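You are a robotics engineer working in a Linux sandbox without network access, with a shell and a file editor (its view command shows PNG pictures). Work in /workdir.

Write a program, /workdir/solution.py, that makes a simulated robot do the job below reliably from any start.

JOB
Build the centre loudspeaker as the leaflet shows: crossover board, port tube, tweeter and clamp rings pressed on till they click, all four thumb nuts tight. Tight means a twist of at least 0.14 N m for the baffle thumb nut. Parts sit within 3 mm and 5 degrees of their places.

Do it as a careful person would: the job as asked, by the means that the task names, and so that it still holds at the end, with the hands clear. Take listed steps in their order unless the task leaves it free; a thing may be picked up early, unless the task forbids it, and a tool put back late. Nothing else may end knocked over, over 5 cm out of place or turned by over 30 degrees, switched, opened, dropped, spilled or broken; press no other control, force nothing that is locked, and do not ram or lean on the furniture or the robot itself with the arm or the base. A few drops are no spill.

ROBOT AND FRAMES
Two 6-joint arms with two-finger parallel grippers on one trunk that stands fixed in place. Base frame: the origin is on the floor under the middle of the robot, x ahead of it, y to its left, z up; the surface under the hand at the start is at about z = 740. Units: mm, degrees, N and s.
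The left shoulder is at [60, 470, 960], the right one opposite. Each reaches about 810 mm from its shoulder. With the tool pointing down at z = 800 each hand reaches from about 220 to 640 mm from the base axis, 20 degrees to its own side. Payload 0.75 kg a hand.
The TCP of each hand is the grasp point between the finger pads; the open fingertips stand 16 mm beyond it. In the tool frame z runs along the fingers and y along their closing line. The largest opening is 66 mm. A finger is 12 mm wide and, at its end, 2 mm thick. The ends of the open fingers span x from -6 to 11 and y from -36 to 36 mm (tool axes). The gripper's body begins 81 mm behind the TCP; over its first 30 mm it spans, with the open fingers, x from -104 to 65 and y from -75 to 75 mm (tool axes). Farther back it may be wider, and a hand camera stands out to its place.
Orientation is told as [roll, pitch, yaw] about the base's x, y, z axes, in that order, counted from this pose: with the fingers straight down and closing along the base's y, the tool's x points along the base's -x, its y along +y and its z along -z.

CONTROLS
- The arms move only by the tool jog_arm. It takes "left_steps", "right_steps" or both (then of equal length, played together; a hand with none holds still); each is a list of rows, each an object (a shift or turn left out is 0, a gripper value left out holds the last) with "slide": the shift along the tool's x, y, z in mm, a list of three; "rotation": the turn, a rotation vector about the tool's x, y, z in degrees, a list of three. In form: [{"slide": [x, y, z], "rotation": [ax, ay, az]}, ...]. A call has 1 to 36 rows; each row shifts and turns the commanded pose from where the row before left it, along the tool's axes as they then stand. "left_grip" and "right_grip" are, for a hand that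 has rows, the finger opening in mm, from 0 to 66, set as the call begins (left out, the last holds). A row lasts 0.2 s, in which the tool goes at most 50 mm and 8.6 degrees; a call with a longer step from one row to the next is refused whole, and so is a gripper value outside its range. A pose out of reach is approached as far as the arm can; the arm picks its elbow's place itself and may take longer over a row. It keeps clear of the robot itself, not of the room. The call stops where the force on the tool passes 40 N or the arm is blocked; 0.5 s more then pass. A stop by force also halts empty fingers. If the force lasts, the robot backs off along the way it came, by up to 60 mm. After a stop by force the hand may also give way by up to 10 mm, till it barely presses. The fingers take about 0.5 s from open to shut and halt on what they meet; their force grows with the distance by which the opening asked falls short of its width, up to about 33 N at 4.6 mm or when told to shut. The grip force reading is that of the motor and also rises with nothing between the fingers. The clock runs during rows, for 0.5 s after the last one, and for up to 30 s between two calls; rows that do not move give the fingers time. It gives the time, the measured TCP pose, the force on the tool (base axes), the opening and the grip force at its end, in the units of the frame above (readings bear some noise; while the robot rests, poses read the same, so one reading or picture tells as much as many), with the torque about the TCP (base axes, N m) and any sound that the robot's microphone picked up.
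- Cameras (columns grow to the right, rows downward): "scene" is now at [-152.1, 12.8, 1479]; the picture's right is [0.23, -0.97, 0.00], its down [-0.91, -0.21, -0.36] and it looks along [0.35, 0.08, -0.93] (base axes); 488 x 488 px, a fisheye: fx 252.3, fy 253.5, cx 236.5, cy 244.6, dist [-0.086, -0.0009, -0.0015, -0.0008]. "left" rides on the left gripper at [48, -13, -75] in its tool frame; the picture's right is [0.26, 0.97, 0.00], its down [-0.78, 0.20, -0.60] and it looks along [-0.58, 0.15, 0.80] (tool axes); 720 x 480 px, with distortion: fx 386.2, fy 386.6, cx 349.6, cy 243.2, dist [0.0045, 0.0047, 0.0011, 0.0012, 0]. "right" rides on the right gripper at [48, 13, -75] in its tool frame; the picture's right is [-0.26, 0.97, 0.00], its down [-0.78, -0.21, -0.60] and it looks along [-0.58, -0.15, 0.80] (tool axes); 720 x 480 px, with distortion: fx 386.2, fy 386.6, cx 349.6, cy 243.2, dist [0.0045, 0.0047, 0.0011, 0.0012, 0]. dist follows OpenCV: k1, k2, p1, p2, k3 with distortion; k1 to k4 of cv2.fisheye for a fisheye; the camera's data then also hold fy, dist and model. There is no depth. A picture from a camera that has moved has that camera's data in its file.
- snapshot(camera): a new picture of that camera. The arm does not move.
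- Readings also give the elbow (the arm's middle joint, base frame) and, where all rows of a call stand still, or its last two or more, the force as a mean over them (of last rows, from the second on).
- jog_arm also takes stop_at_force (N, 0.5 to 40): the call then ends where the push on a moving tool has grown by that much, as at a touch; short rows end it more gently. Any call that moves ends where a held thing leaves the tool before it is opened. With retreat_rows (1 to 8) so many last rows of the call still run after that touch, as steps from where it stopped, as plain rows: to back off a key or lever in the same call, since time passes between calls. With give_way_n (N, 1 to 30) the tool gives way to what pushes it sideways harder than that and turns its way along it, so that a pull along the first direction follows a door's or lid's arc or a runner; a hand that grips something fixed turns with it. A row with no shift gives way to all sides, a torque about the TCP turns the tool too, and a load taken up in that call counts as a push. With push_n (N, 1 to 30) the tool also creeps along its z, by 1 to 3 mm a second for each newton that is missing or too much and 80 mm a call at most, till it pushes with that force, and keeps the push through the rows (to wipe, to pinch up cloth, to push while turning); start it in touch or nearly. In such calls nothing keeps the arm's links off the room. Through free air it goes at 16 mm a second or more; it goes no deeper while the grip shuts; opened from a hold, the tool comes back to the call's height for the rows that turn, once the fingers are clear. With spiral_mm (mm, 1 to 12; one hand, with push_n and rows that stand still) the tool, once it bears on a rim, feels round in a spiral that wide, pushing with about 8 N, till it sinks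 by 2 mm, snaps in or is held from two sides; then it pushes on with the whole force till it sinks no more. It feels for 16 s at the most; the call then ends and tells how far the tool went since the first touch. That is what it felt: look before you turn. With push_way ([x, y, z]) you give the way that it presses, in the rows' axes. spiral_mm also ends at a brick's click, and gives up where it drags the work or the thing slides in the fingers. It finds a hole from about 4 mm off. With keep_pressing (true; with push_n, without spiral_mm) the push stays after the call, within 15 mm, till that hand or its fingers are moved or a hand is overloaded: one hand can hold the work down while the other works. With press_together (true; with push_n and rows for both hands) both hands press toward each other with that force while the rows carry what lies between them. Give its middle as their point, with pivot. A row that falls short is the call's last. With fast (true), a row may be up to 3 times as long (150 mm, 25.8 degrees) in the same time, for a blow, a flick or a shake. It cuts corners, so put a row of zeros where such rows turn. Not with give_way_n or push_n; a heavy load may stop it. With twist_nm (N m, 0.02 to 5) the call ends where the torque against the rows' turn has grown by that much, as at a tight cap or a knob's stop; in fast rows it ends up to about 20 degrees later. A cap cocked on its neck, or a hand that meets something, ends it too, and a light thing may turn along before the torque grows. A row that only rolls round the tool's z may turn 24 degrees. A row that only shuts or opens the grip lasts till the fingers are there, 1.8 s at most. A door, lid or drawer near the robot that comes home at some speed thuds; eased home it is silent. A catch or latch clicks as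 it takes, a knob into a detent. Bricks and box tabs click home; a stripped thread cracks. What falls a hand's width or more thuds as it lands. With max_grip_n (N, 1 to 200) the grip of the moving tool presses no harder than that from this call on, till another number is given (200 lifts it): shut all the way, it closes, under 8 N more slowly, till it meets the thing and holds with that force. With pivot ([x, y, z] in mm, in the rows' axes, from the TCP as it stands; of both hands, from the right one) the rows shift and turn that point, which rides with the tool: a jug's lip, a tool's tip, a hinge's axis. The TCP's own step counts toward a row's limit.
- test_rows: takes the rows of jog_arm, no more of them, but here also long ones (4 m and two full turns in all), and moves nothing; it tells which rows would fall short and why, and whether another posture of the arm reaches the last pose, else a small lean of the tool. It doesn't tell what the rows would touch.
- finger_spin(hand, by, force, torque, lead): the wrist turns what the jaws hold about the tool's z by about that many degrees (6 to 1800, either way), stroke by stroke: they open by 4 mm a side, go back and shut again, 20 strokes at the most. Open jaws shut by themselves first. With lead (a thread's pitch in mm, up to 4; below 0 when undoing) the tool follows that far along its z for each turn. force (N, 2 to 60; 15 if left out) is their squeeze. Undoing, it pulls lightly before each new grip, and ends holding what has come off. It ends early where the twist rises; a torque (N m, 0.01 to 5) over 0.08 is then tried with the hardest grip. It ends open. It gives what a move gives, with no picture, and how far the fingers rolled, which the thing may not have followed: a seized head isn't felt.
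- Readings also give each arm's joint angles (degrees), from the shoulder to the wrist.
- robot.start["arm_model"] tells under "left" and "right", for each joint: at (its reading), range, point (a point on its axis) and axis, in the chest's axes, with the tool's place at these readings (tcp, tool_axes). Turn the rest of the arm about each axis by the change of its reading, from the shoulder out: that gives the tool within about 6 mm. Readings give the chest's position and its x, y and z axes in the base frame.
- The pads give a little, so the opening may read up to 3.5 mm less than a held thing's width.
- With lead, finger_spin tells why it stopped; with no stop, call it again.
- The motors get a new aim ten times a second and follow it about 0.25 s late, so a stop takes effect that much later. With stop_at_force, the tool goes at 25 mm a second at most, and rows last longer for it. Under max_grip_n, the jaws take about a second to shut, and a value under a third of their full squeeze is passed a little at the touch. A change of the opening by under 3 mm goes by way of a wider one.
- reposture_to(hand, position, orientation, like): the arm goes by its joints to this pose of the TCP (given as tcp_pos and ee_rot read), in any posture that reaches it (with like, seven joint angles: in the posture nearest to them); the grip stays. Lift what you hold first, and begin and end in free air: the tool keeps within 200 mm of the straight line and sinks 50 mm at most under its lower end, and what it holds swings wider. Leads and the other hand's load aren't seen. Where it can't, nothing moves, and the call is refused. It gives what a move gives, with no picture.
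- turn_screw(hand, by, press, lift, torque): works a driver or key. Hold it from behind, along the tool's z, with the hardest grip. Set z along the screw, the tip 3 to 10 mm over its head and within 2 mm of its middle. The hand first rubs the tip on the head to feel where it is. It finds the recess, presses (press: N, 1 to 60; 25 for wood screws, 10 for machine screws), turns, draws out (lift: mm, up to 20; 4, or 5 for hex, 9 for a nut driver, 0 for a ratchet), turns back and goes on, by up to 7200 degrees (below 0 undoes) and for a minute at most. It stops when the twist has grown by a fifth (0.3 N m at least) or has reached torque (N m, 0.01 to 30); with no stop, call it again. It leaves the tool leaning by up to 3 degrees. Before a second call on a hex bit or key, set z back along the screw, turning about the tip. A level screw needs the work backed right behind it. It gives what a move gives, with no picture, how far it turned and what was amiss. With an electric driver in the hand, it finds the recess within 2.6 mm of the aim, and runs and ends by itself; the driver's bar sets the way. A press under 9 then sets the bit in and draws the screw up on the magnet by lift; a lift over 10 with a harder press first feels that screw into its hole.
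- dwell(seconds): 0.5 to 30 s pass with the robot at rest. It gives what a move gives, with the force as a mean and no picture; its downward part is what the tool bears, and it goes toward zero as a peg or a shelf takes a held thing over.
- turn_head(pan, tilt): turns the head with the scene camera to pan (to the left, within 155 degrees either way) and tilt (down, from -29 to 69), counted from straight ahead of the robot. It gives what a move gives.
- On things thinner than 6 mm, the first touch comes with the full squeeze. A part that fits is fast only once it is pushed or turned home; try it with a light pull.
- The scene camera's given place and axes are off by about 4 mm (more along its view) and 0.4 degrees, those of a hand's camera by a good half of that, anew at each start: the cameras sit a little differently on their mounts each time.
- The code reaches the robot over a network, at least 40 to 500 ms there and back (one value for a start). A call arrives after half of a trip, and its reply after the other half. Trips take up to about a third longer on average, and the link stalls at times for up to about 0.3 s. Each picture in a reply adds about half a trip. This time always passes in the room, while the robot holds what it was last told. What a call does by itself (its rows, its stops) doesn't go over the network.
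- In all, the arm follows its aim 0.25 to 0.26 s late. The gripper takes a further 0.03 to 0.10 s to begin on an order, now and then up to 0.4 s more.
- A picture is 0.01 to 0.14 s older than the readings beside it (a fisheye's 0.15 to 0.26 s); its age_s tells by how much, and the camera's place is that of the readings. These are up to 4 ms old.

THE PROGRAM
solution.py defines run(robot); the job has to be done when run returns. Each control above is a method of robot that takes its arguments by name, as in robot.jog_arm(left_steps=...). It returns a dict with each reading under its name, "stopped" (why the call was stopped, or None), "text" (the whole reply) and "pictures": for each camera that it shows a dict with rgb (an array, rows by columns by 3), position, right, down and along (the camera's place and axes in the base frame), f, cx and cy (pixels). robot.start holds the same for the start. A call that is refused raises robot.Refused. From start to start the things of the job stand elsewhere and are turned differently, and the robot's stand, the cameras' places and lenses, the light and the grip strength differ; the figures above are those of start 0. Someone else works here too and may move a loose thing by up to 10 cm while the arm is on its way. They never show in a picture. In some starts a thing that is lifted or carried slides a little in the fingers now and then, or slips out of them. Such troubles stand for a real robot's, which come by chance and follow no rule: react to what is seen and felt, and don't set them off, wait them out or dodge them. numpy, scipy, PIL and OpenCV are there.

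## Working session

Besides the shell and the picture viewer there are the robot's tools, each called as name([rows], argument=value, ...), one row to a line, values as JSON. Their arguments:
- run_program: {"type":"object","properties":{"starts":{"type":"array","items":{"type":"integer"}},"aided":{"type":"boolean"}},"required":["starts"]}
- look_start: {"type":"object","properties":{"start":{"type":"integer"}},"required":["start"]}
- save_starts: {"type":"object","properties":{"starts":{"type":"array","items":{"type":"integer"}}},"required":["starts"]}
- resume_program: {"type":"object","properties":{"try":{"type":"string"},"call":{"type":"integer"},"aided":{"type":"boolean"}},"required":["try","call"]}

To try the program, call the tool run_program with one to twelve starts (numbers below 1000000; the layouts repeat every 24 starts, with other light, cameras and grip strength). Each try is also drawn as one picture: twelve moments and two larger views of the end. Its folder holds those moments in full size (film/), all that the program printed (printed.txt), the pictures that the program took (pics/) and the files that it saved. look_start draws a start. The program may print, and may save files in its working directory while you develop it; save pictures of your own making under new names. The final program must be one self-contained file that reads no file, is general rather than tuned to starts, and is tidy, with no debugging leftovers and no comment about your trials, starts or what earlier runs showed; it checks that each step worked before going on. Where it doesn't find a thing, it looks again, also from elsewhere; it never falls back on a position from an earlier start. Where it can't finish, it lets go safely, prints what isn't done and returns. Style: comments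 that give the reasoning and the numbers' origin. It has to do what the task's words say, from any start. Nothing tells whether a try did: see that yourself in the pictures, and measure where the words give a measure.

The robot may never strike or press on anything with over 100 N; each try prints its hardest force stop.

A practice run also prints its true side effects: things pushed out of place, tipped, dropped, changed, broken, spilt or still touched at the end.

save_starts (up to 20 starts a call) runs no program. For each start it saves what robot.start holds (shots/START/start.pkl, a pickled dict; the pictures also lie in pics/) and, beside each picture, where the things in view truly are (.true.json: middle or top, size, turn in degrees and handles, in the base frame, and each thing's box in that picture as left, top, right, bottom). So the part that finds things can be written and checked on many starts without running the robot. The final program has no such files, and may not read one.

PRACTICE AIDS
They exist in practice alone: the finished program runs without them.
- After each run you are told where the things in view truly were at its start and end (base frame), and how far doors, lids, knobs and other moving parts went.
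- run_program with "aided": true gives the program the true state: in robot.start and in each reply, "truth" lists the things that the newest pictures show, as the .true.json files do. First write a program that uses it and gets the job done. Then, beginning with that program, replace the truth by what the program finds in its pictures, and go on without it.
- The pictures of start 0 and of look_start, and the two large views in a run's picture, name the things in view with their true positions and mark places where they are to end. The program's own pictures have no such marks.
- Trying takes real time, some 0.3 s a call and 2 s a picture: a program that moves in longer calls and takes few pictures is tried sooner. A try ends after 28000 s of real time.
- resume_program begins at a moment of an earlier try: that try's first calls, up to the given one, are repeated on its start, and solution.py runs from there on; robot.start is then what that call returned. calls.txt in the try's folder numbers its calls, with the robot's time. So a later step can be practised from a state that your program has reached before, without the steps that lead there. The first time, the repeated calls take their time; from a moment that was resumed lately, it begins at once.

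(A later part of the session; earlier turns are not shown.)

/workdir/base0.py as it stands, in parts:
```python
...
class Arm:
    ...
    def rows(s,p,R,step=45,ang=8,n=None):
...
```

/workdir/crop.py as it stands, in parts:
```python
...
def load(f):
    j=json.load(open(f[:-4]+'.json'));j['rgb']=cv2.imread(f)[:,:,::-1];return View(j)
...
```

View /workdir/tmp/m_in.png

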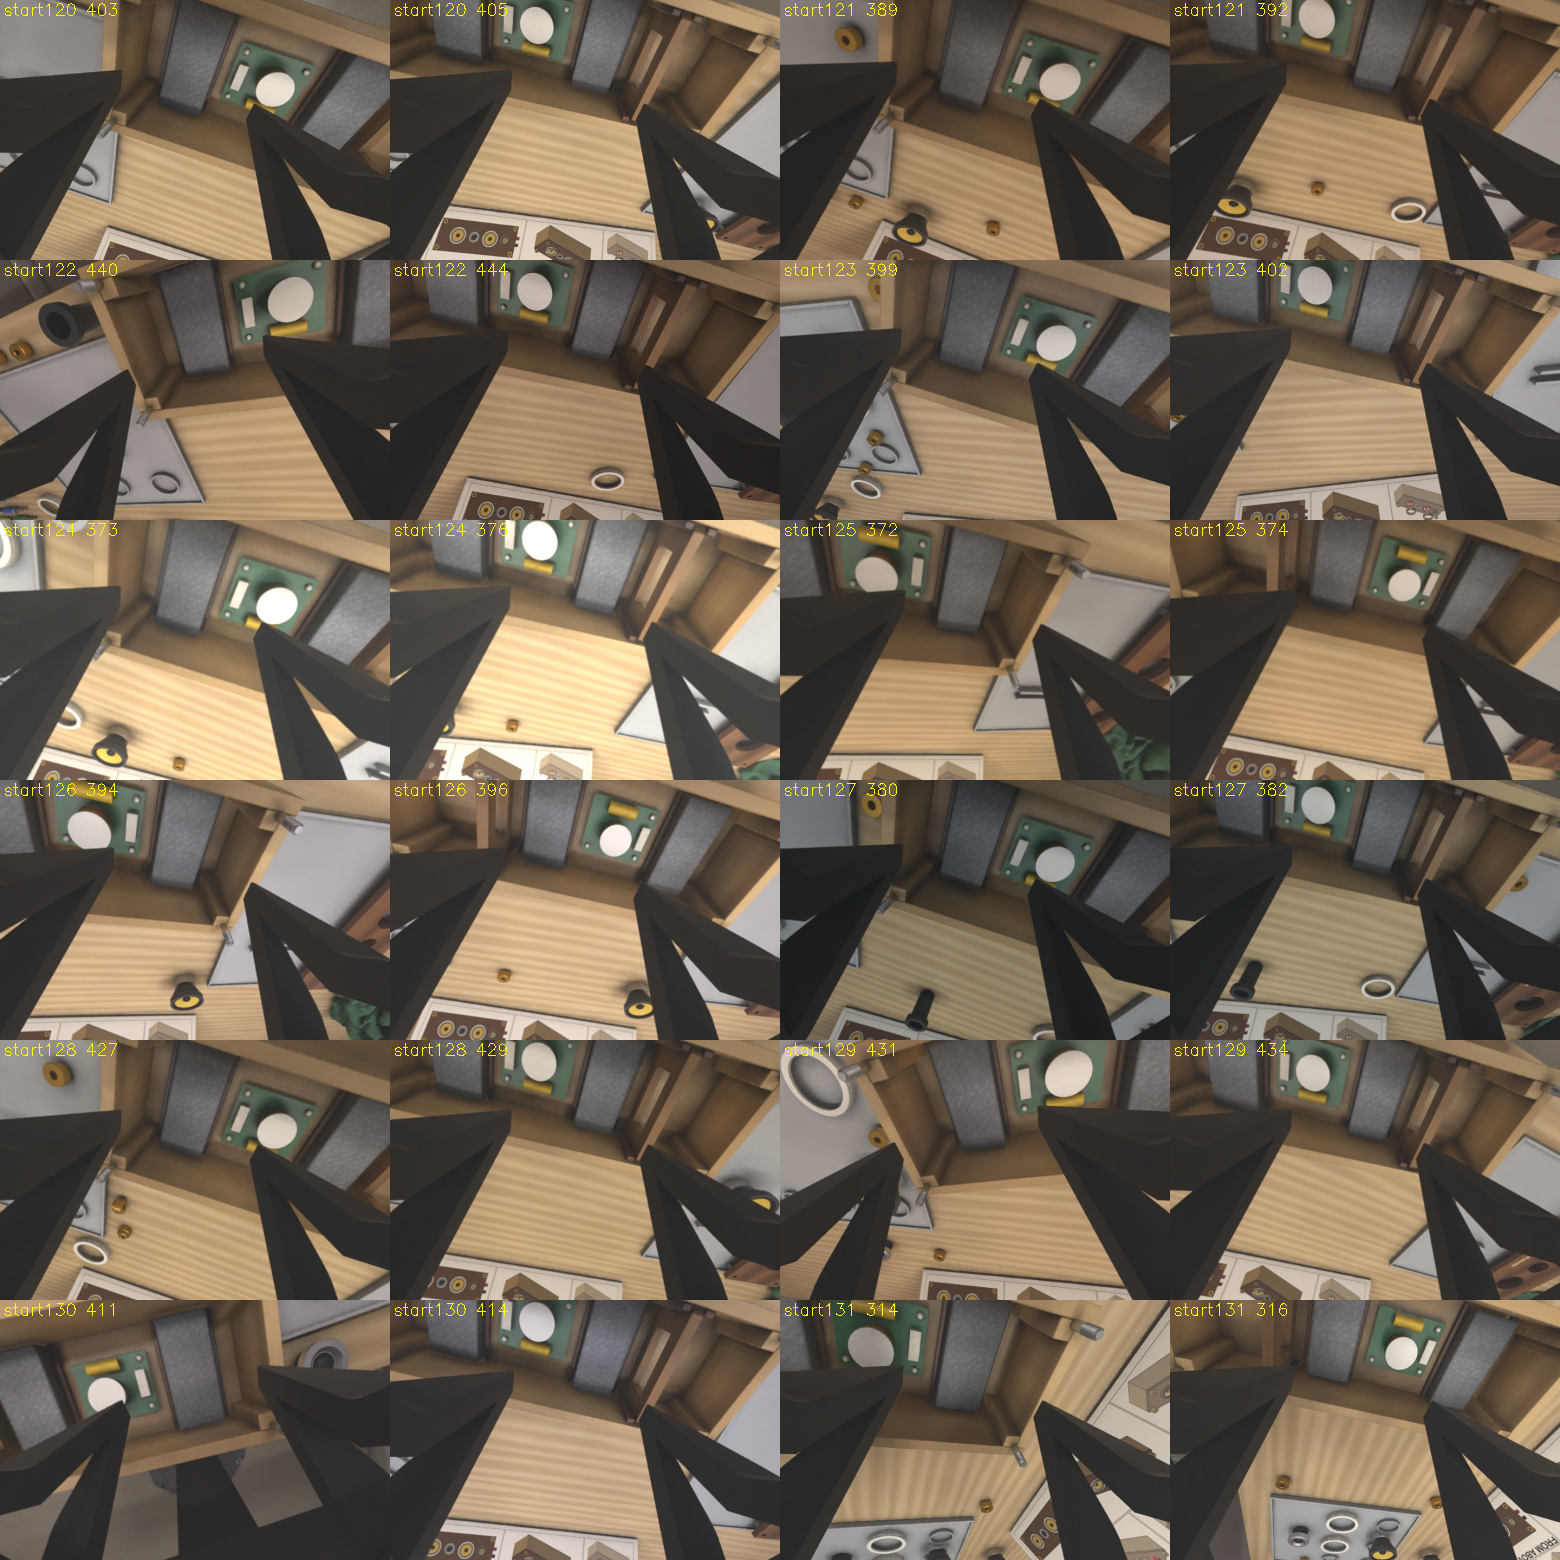

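View /workdir/tmp/m.png

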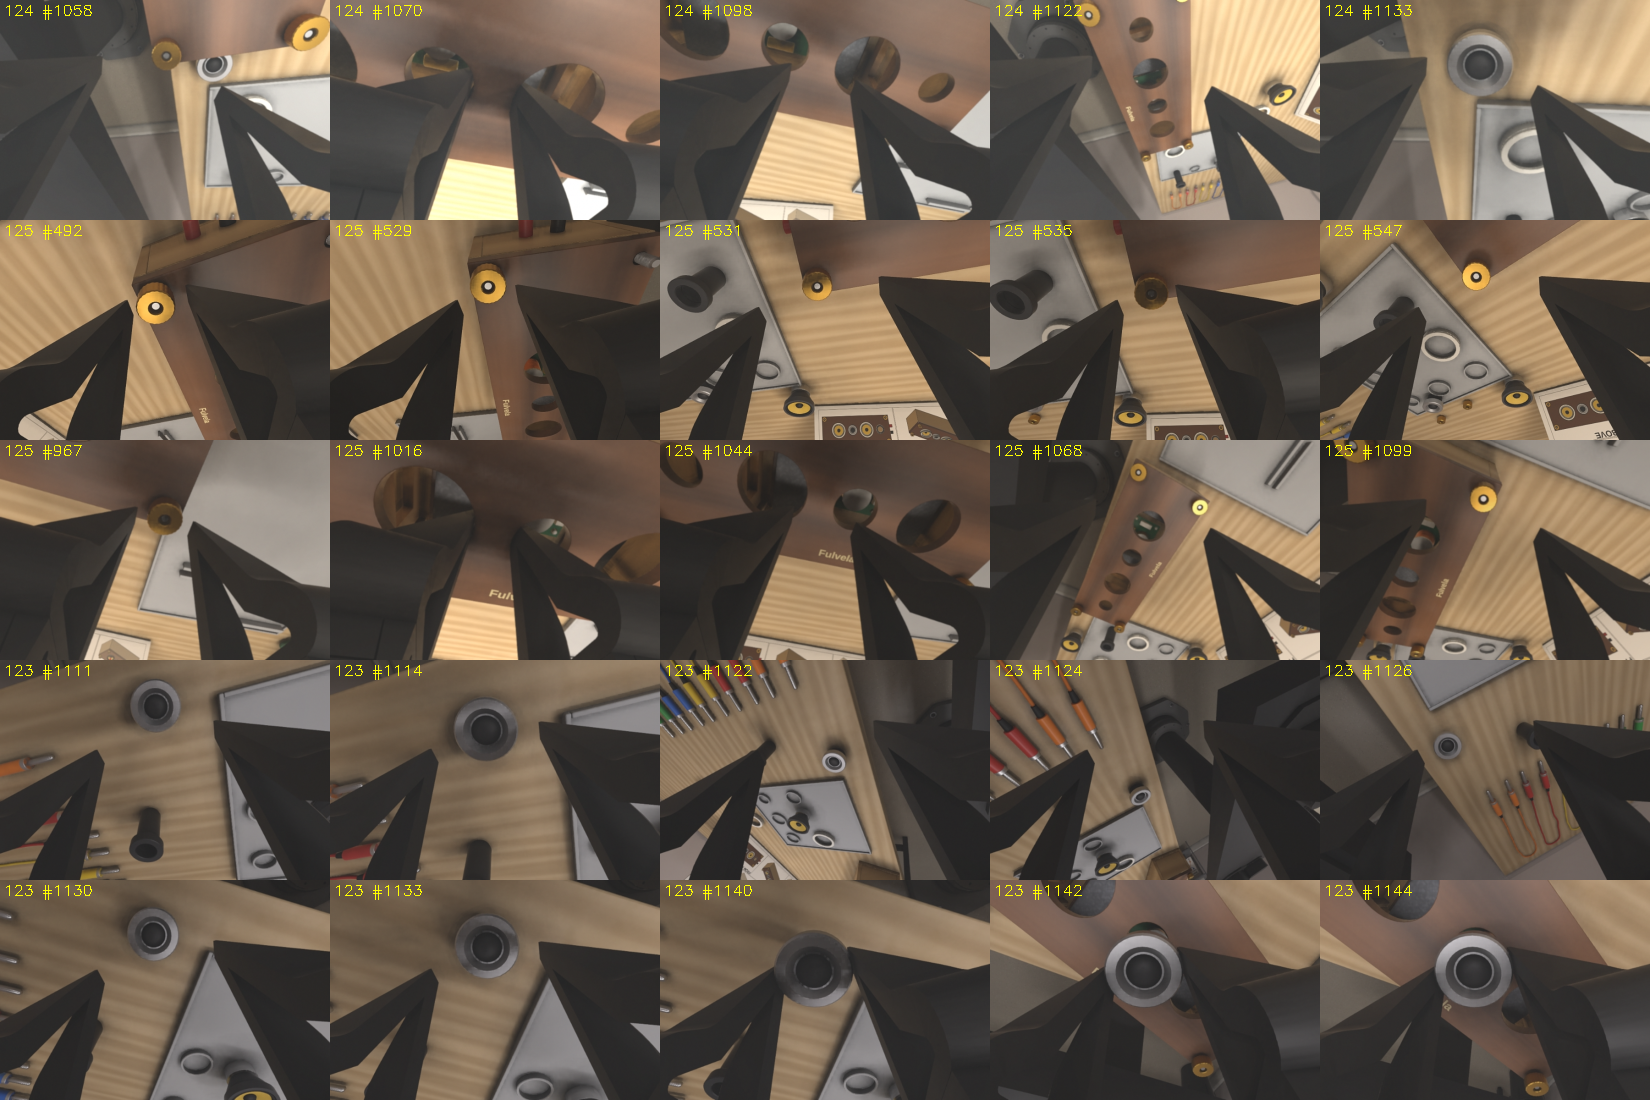

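```bash
cd /workdir && rm -f tmp/m.png tmp/m_in.png && cat > chk040.py <<'E'
"""per try: the last picture of the open cabinet, and the last close picture of each nut"""
import glob,cv2,json,numpy as np
B={156:(295,-2,-92),157:(355,84,-94),158:(293,-60,-90),159:(379,44,-101),160:(352,56,-87),161:(413,161,49),162:(409,47,-95),163:(358,206,-97),164:(355,23,-91),165:(355,207,-95),166:(342,57,-94),167:(367,22,-83)}
S={156:(414,427),157:(504,528),158:(441,373),159:(410,464),160:(469,476),161:(480,520),162:(530,420),163:(480,570),164:(430,420),165:(488,570),166:(448,425),167:(477,424)}
num=lambda f:int(f.split('/')[-1].split('_')[0]);rows=[]
def local(j,P):
    d=np.array(P)-j['position'];return np.array([d@j['right'],d@j['down'],d@j['along']])
def label(im,t): cv2.putText(im,t,(3,13),0,.45,(0,255,255),1);return im
for s,(x,y,a) in B.items():
    fs=[f for f in sorted(glob.glob(f'runs/040_start{s}/pics/*.png'),key=num) if 'scene' not in f and num(f)>250]
    J=[json.load(open(f[:-4]+'.json')) for f in fs]
    k=next(i for i,j in enumerate(J) if (lambda l:l[2]<175 and abs(l[0])<40 and -70<l[1]<30)(local(j,(*S[s],767))))
    T=[label(cv2.resize(cv2.imread(fs[k-1])[:260,40:680],(394,160),interpolation=cv2.INTER_AREA),'%d #%d'%(s,num(fs[k-1])))]
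    for sx,sy in ((-1,-1),(1,1),(-1,1),(1,-1)):
        c=complex(x,y)+np.exp(1j*np.radians(a))*complex(134.2*sx,44.1*sy)
        near=[f for f,j in zip(fs[k:],J[k:]) if j['along'][2]<-.72 and (lambda l:70<l[2]<150 and abs(l[0])<40 and -75<l[1]<30)(local(j,(c.real,c.imag,835)))
              and 25<cv2.inRange(cv2.cvtColor(cv2.imread(f)[60:190,300:400],cv2.COLOR_BGR2HSV),(14,130,50),(35,255,255)).mean()<90]
        im=cv2.resize(cv2.imread(near[-1])[40:224,290:410],(104,160),interpolation=cv2.INTER_AREA) if near else np.zeros((160,104,3),np.uint8)
        T.append(label(im,'#%d'%num(near[-1]) if near else 'none'))
    rows.append(np.hstack(T))
cv2.imwrite('tmp/m.png',np.vstack([np.hstack(rows[i:i+2]) for i in range(0,12,2)]));print('written')
E
python3 chk040.py
```

```text
written
```

View /workdir/tmp/m.png

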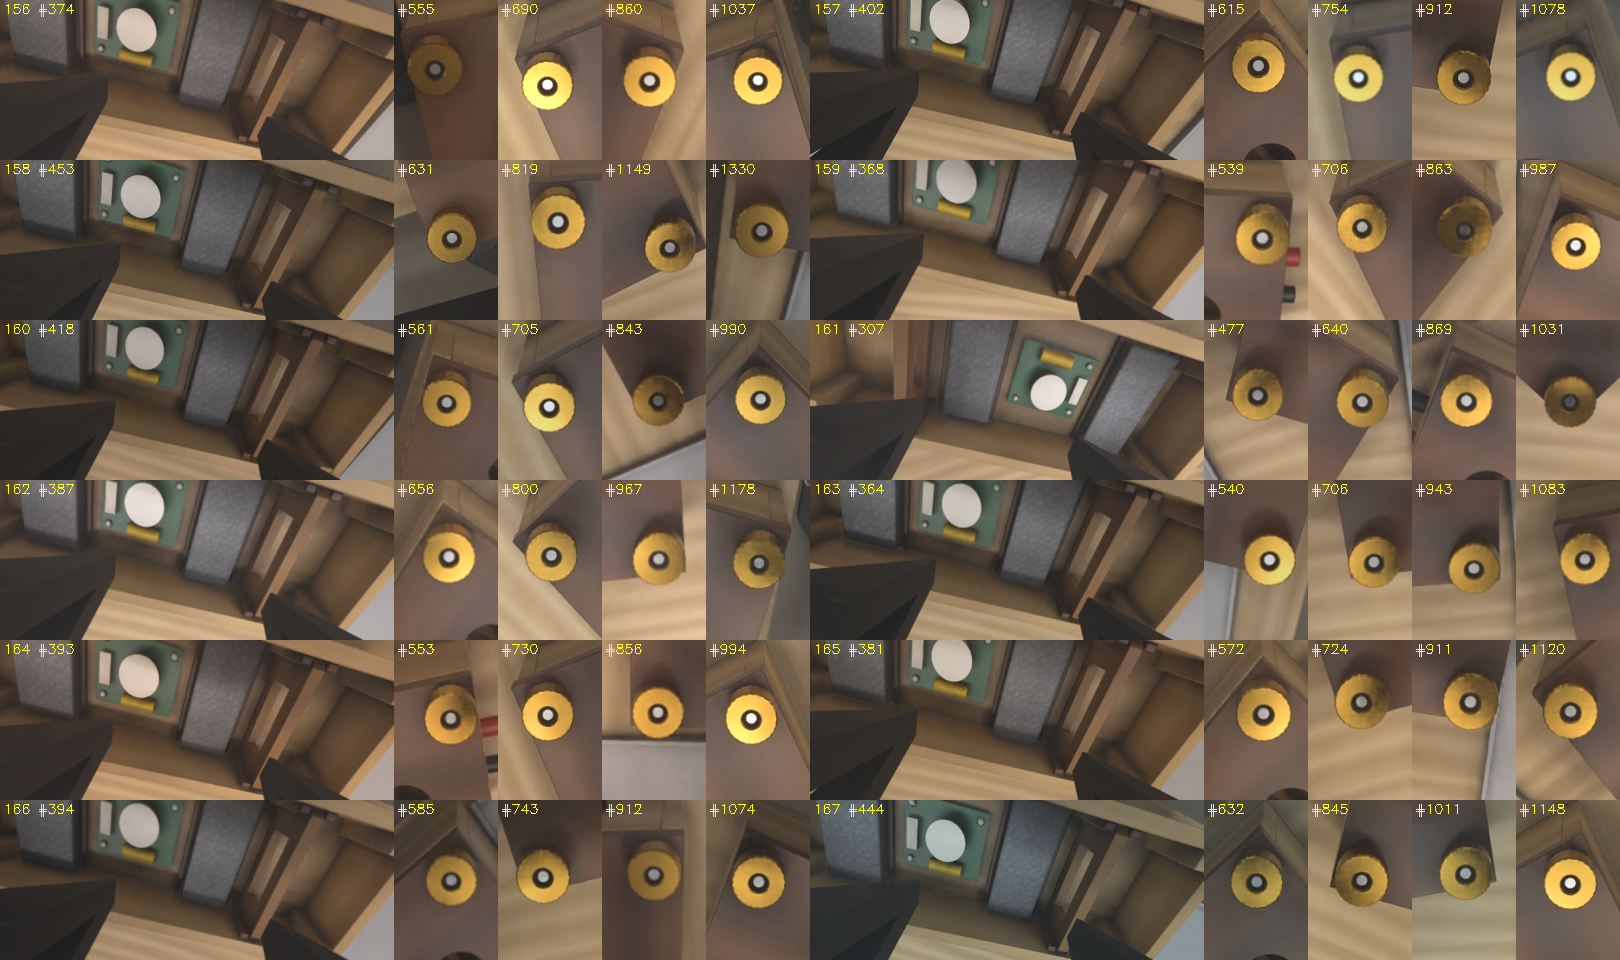

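```bash
cd /workdir && cmp solution.py bak/final039.py && echo "identical to the tested build" && python3 -c "import ast;ast.parse(open('solution.py').read());print('parses')"
```

```text
identical to the tested build
parses
```

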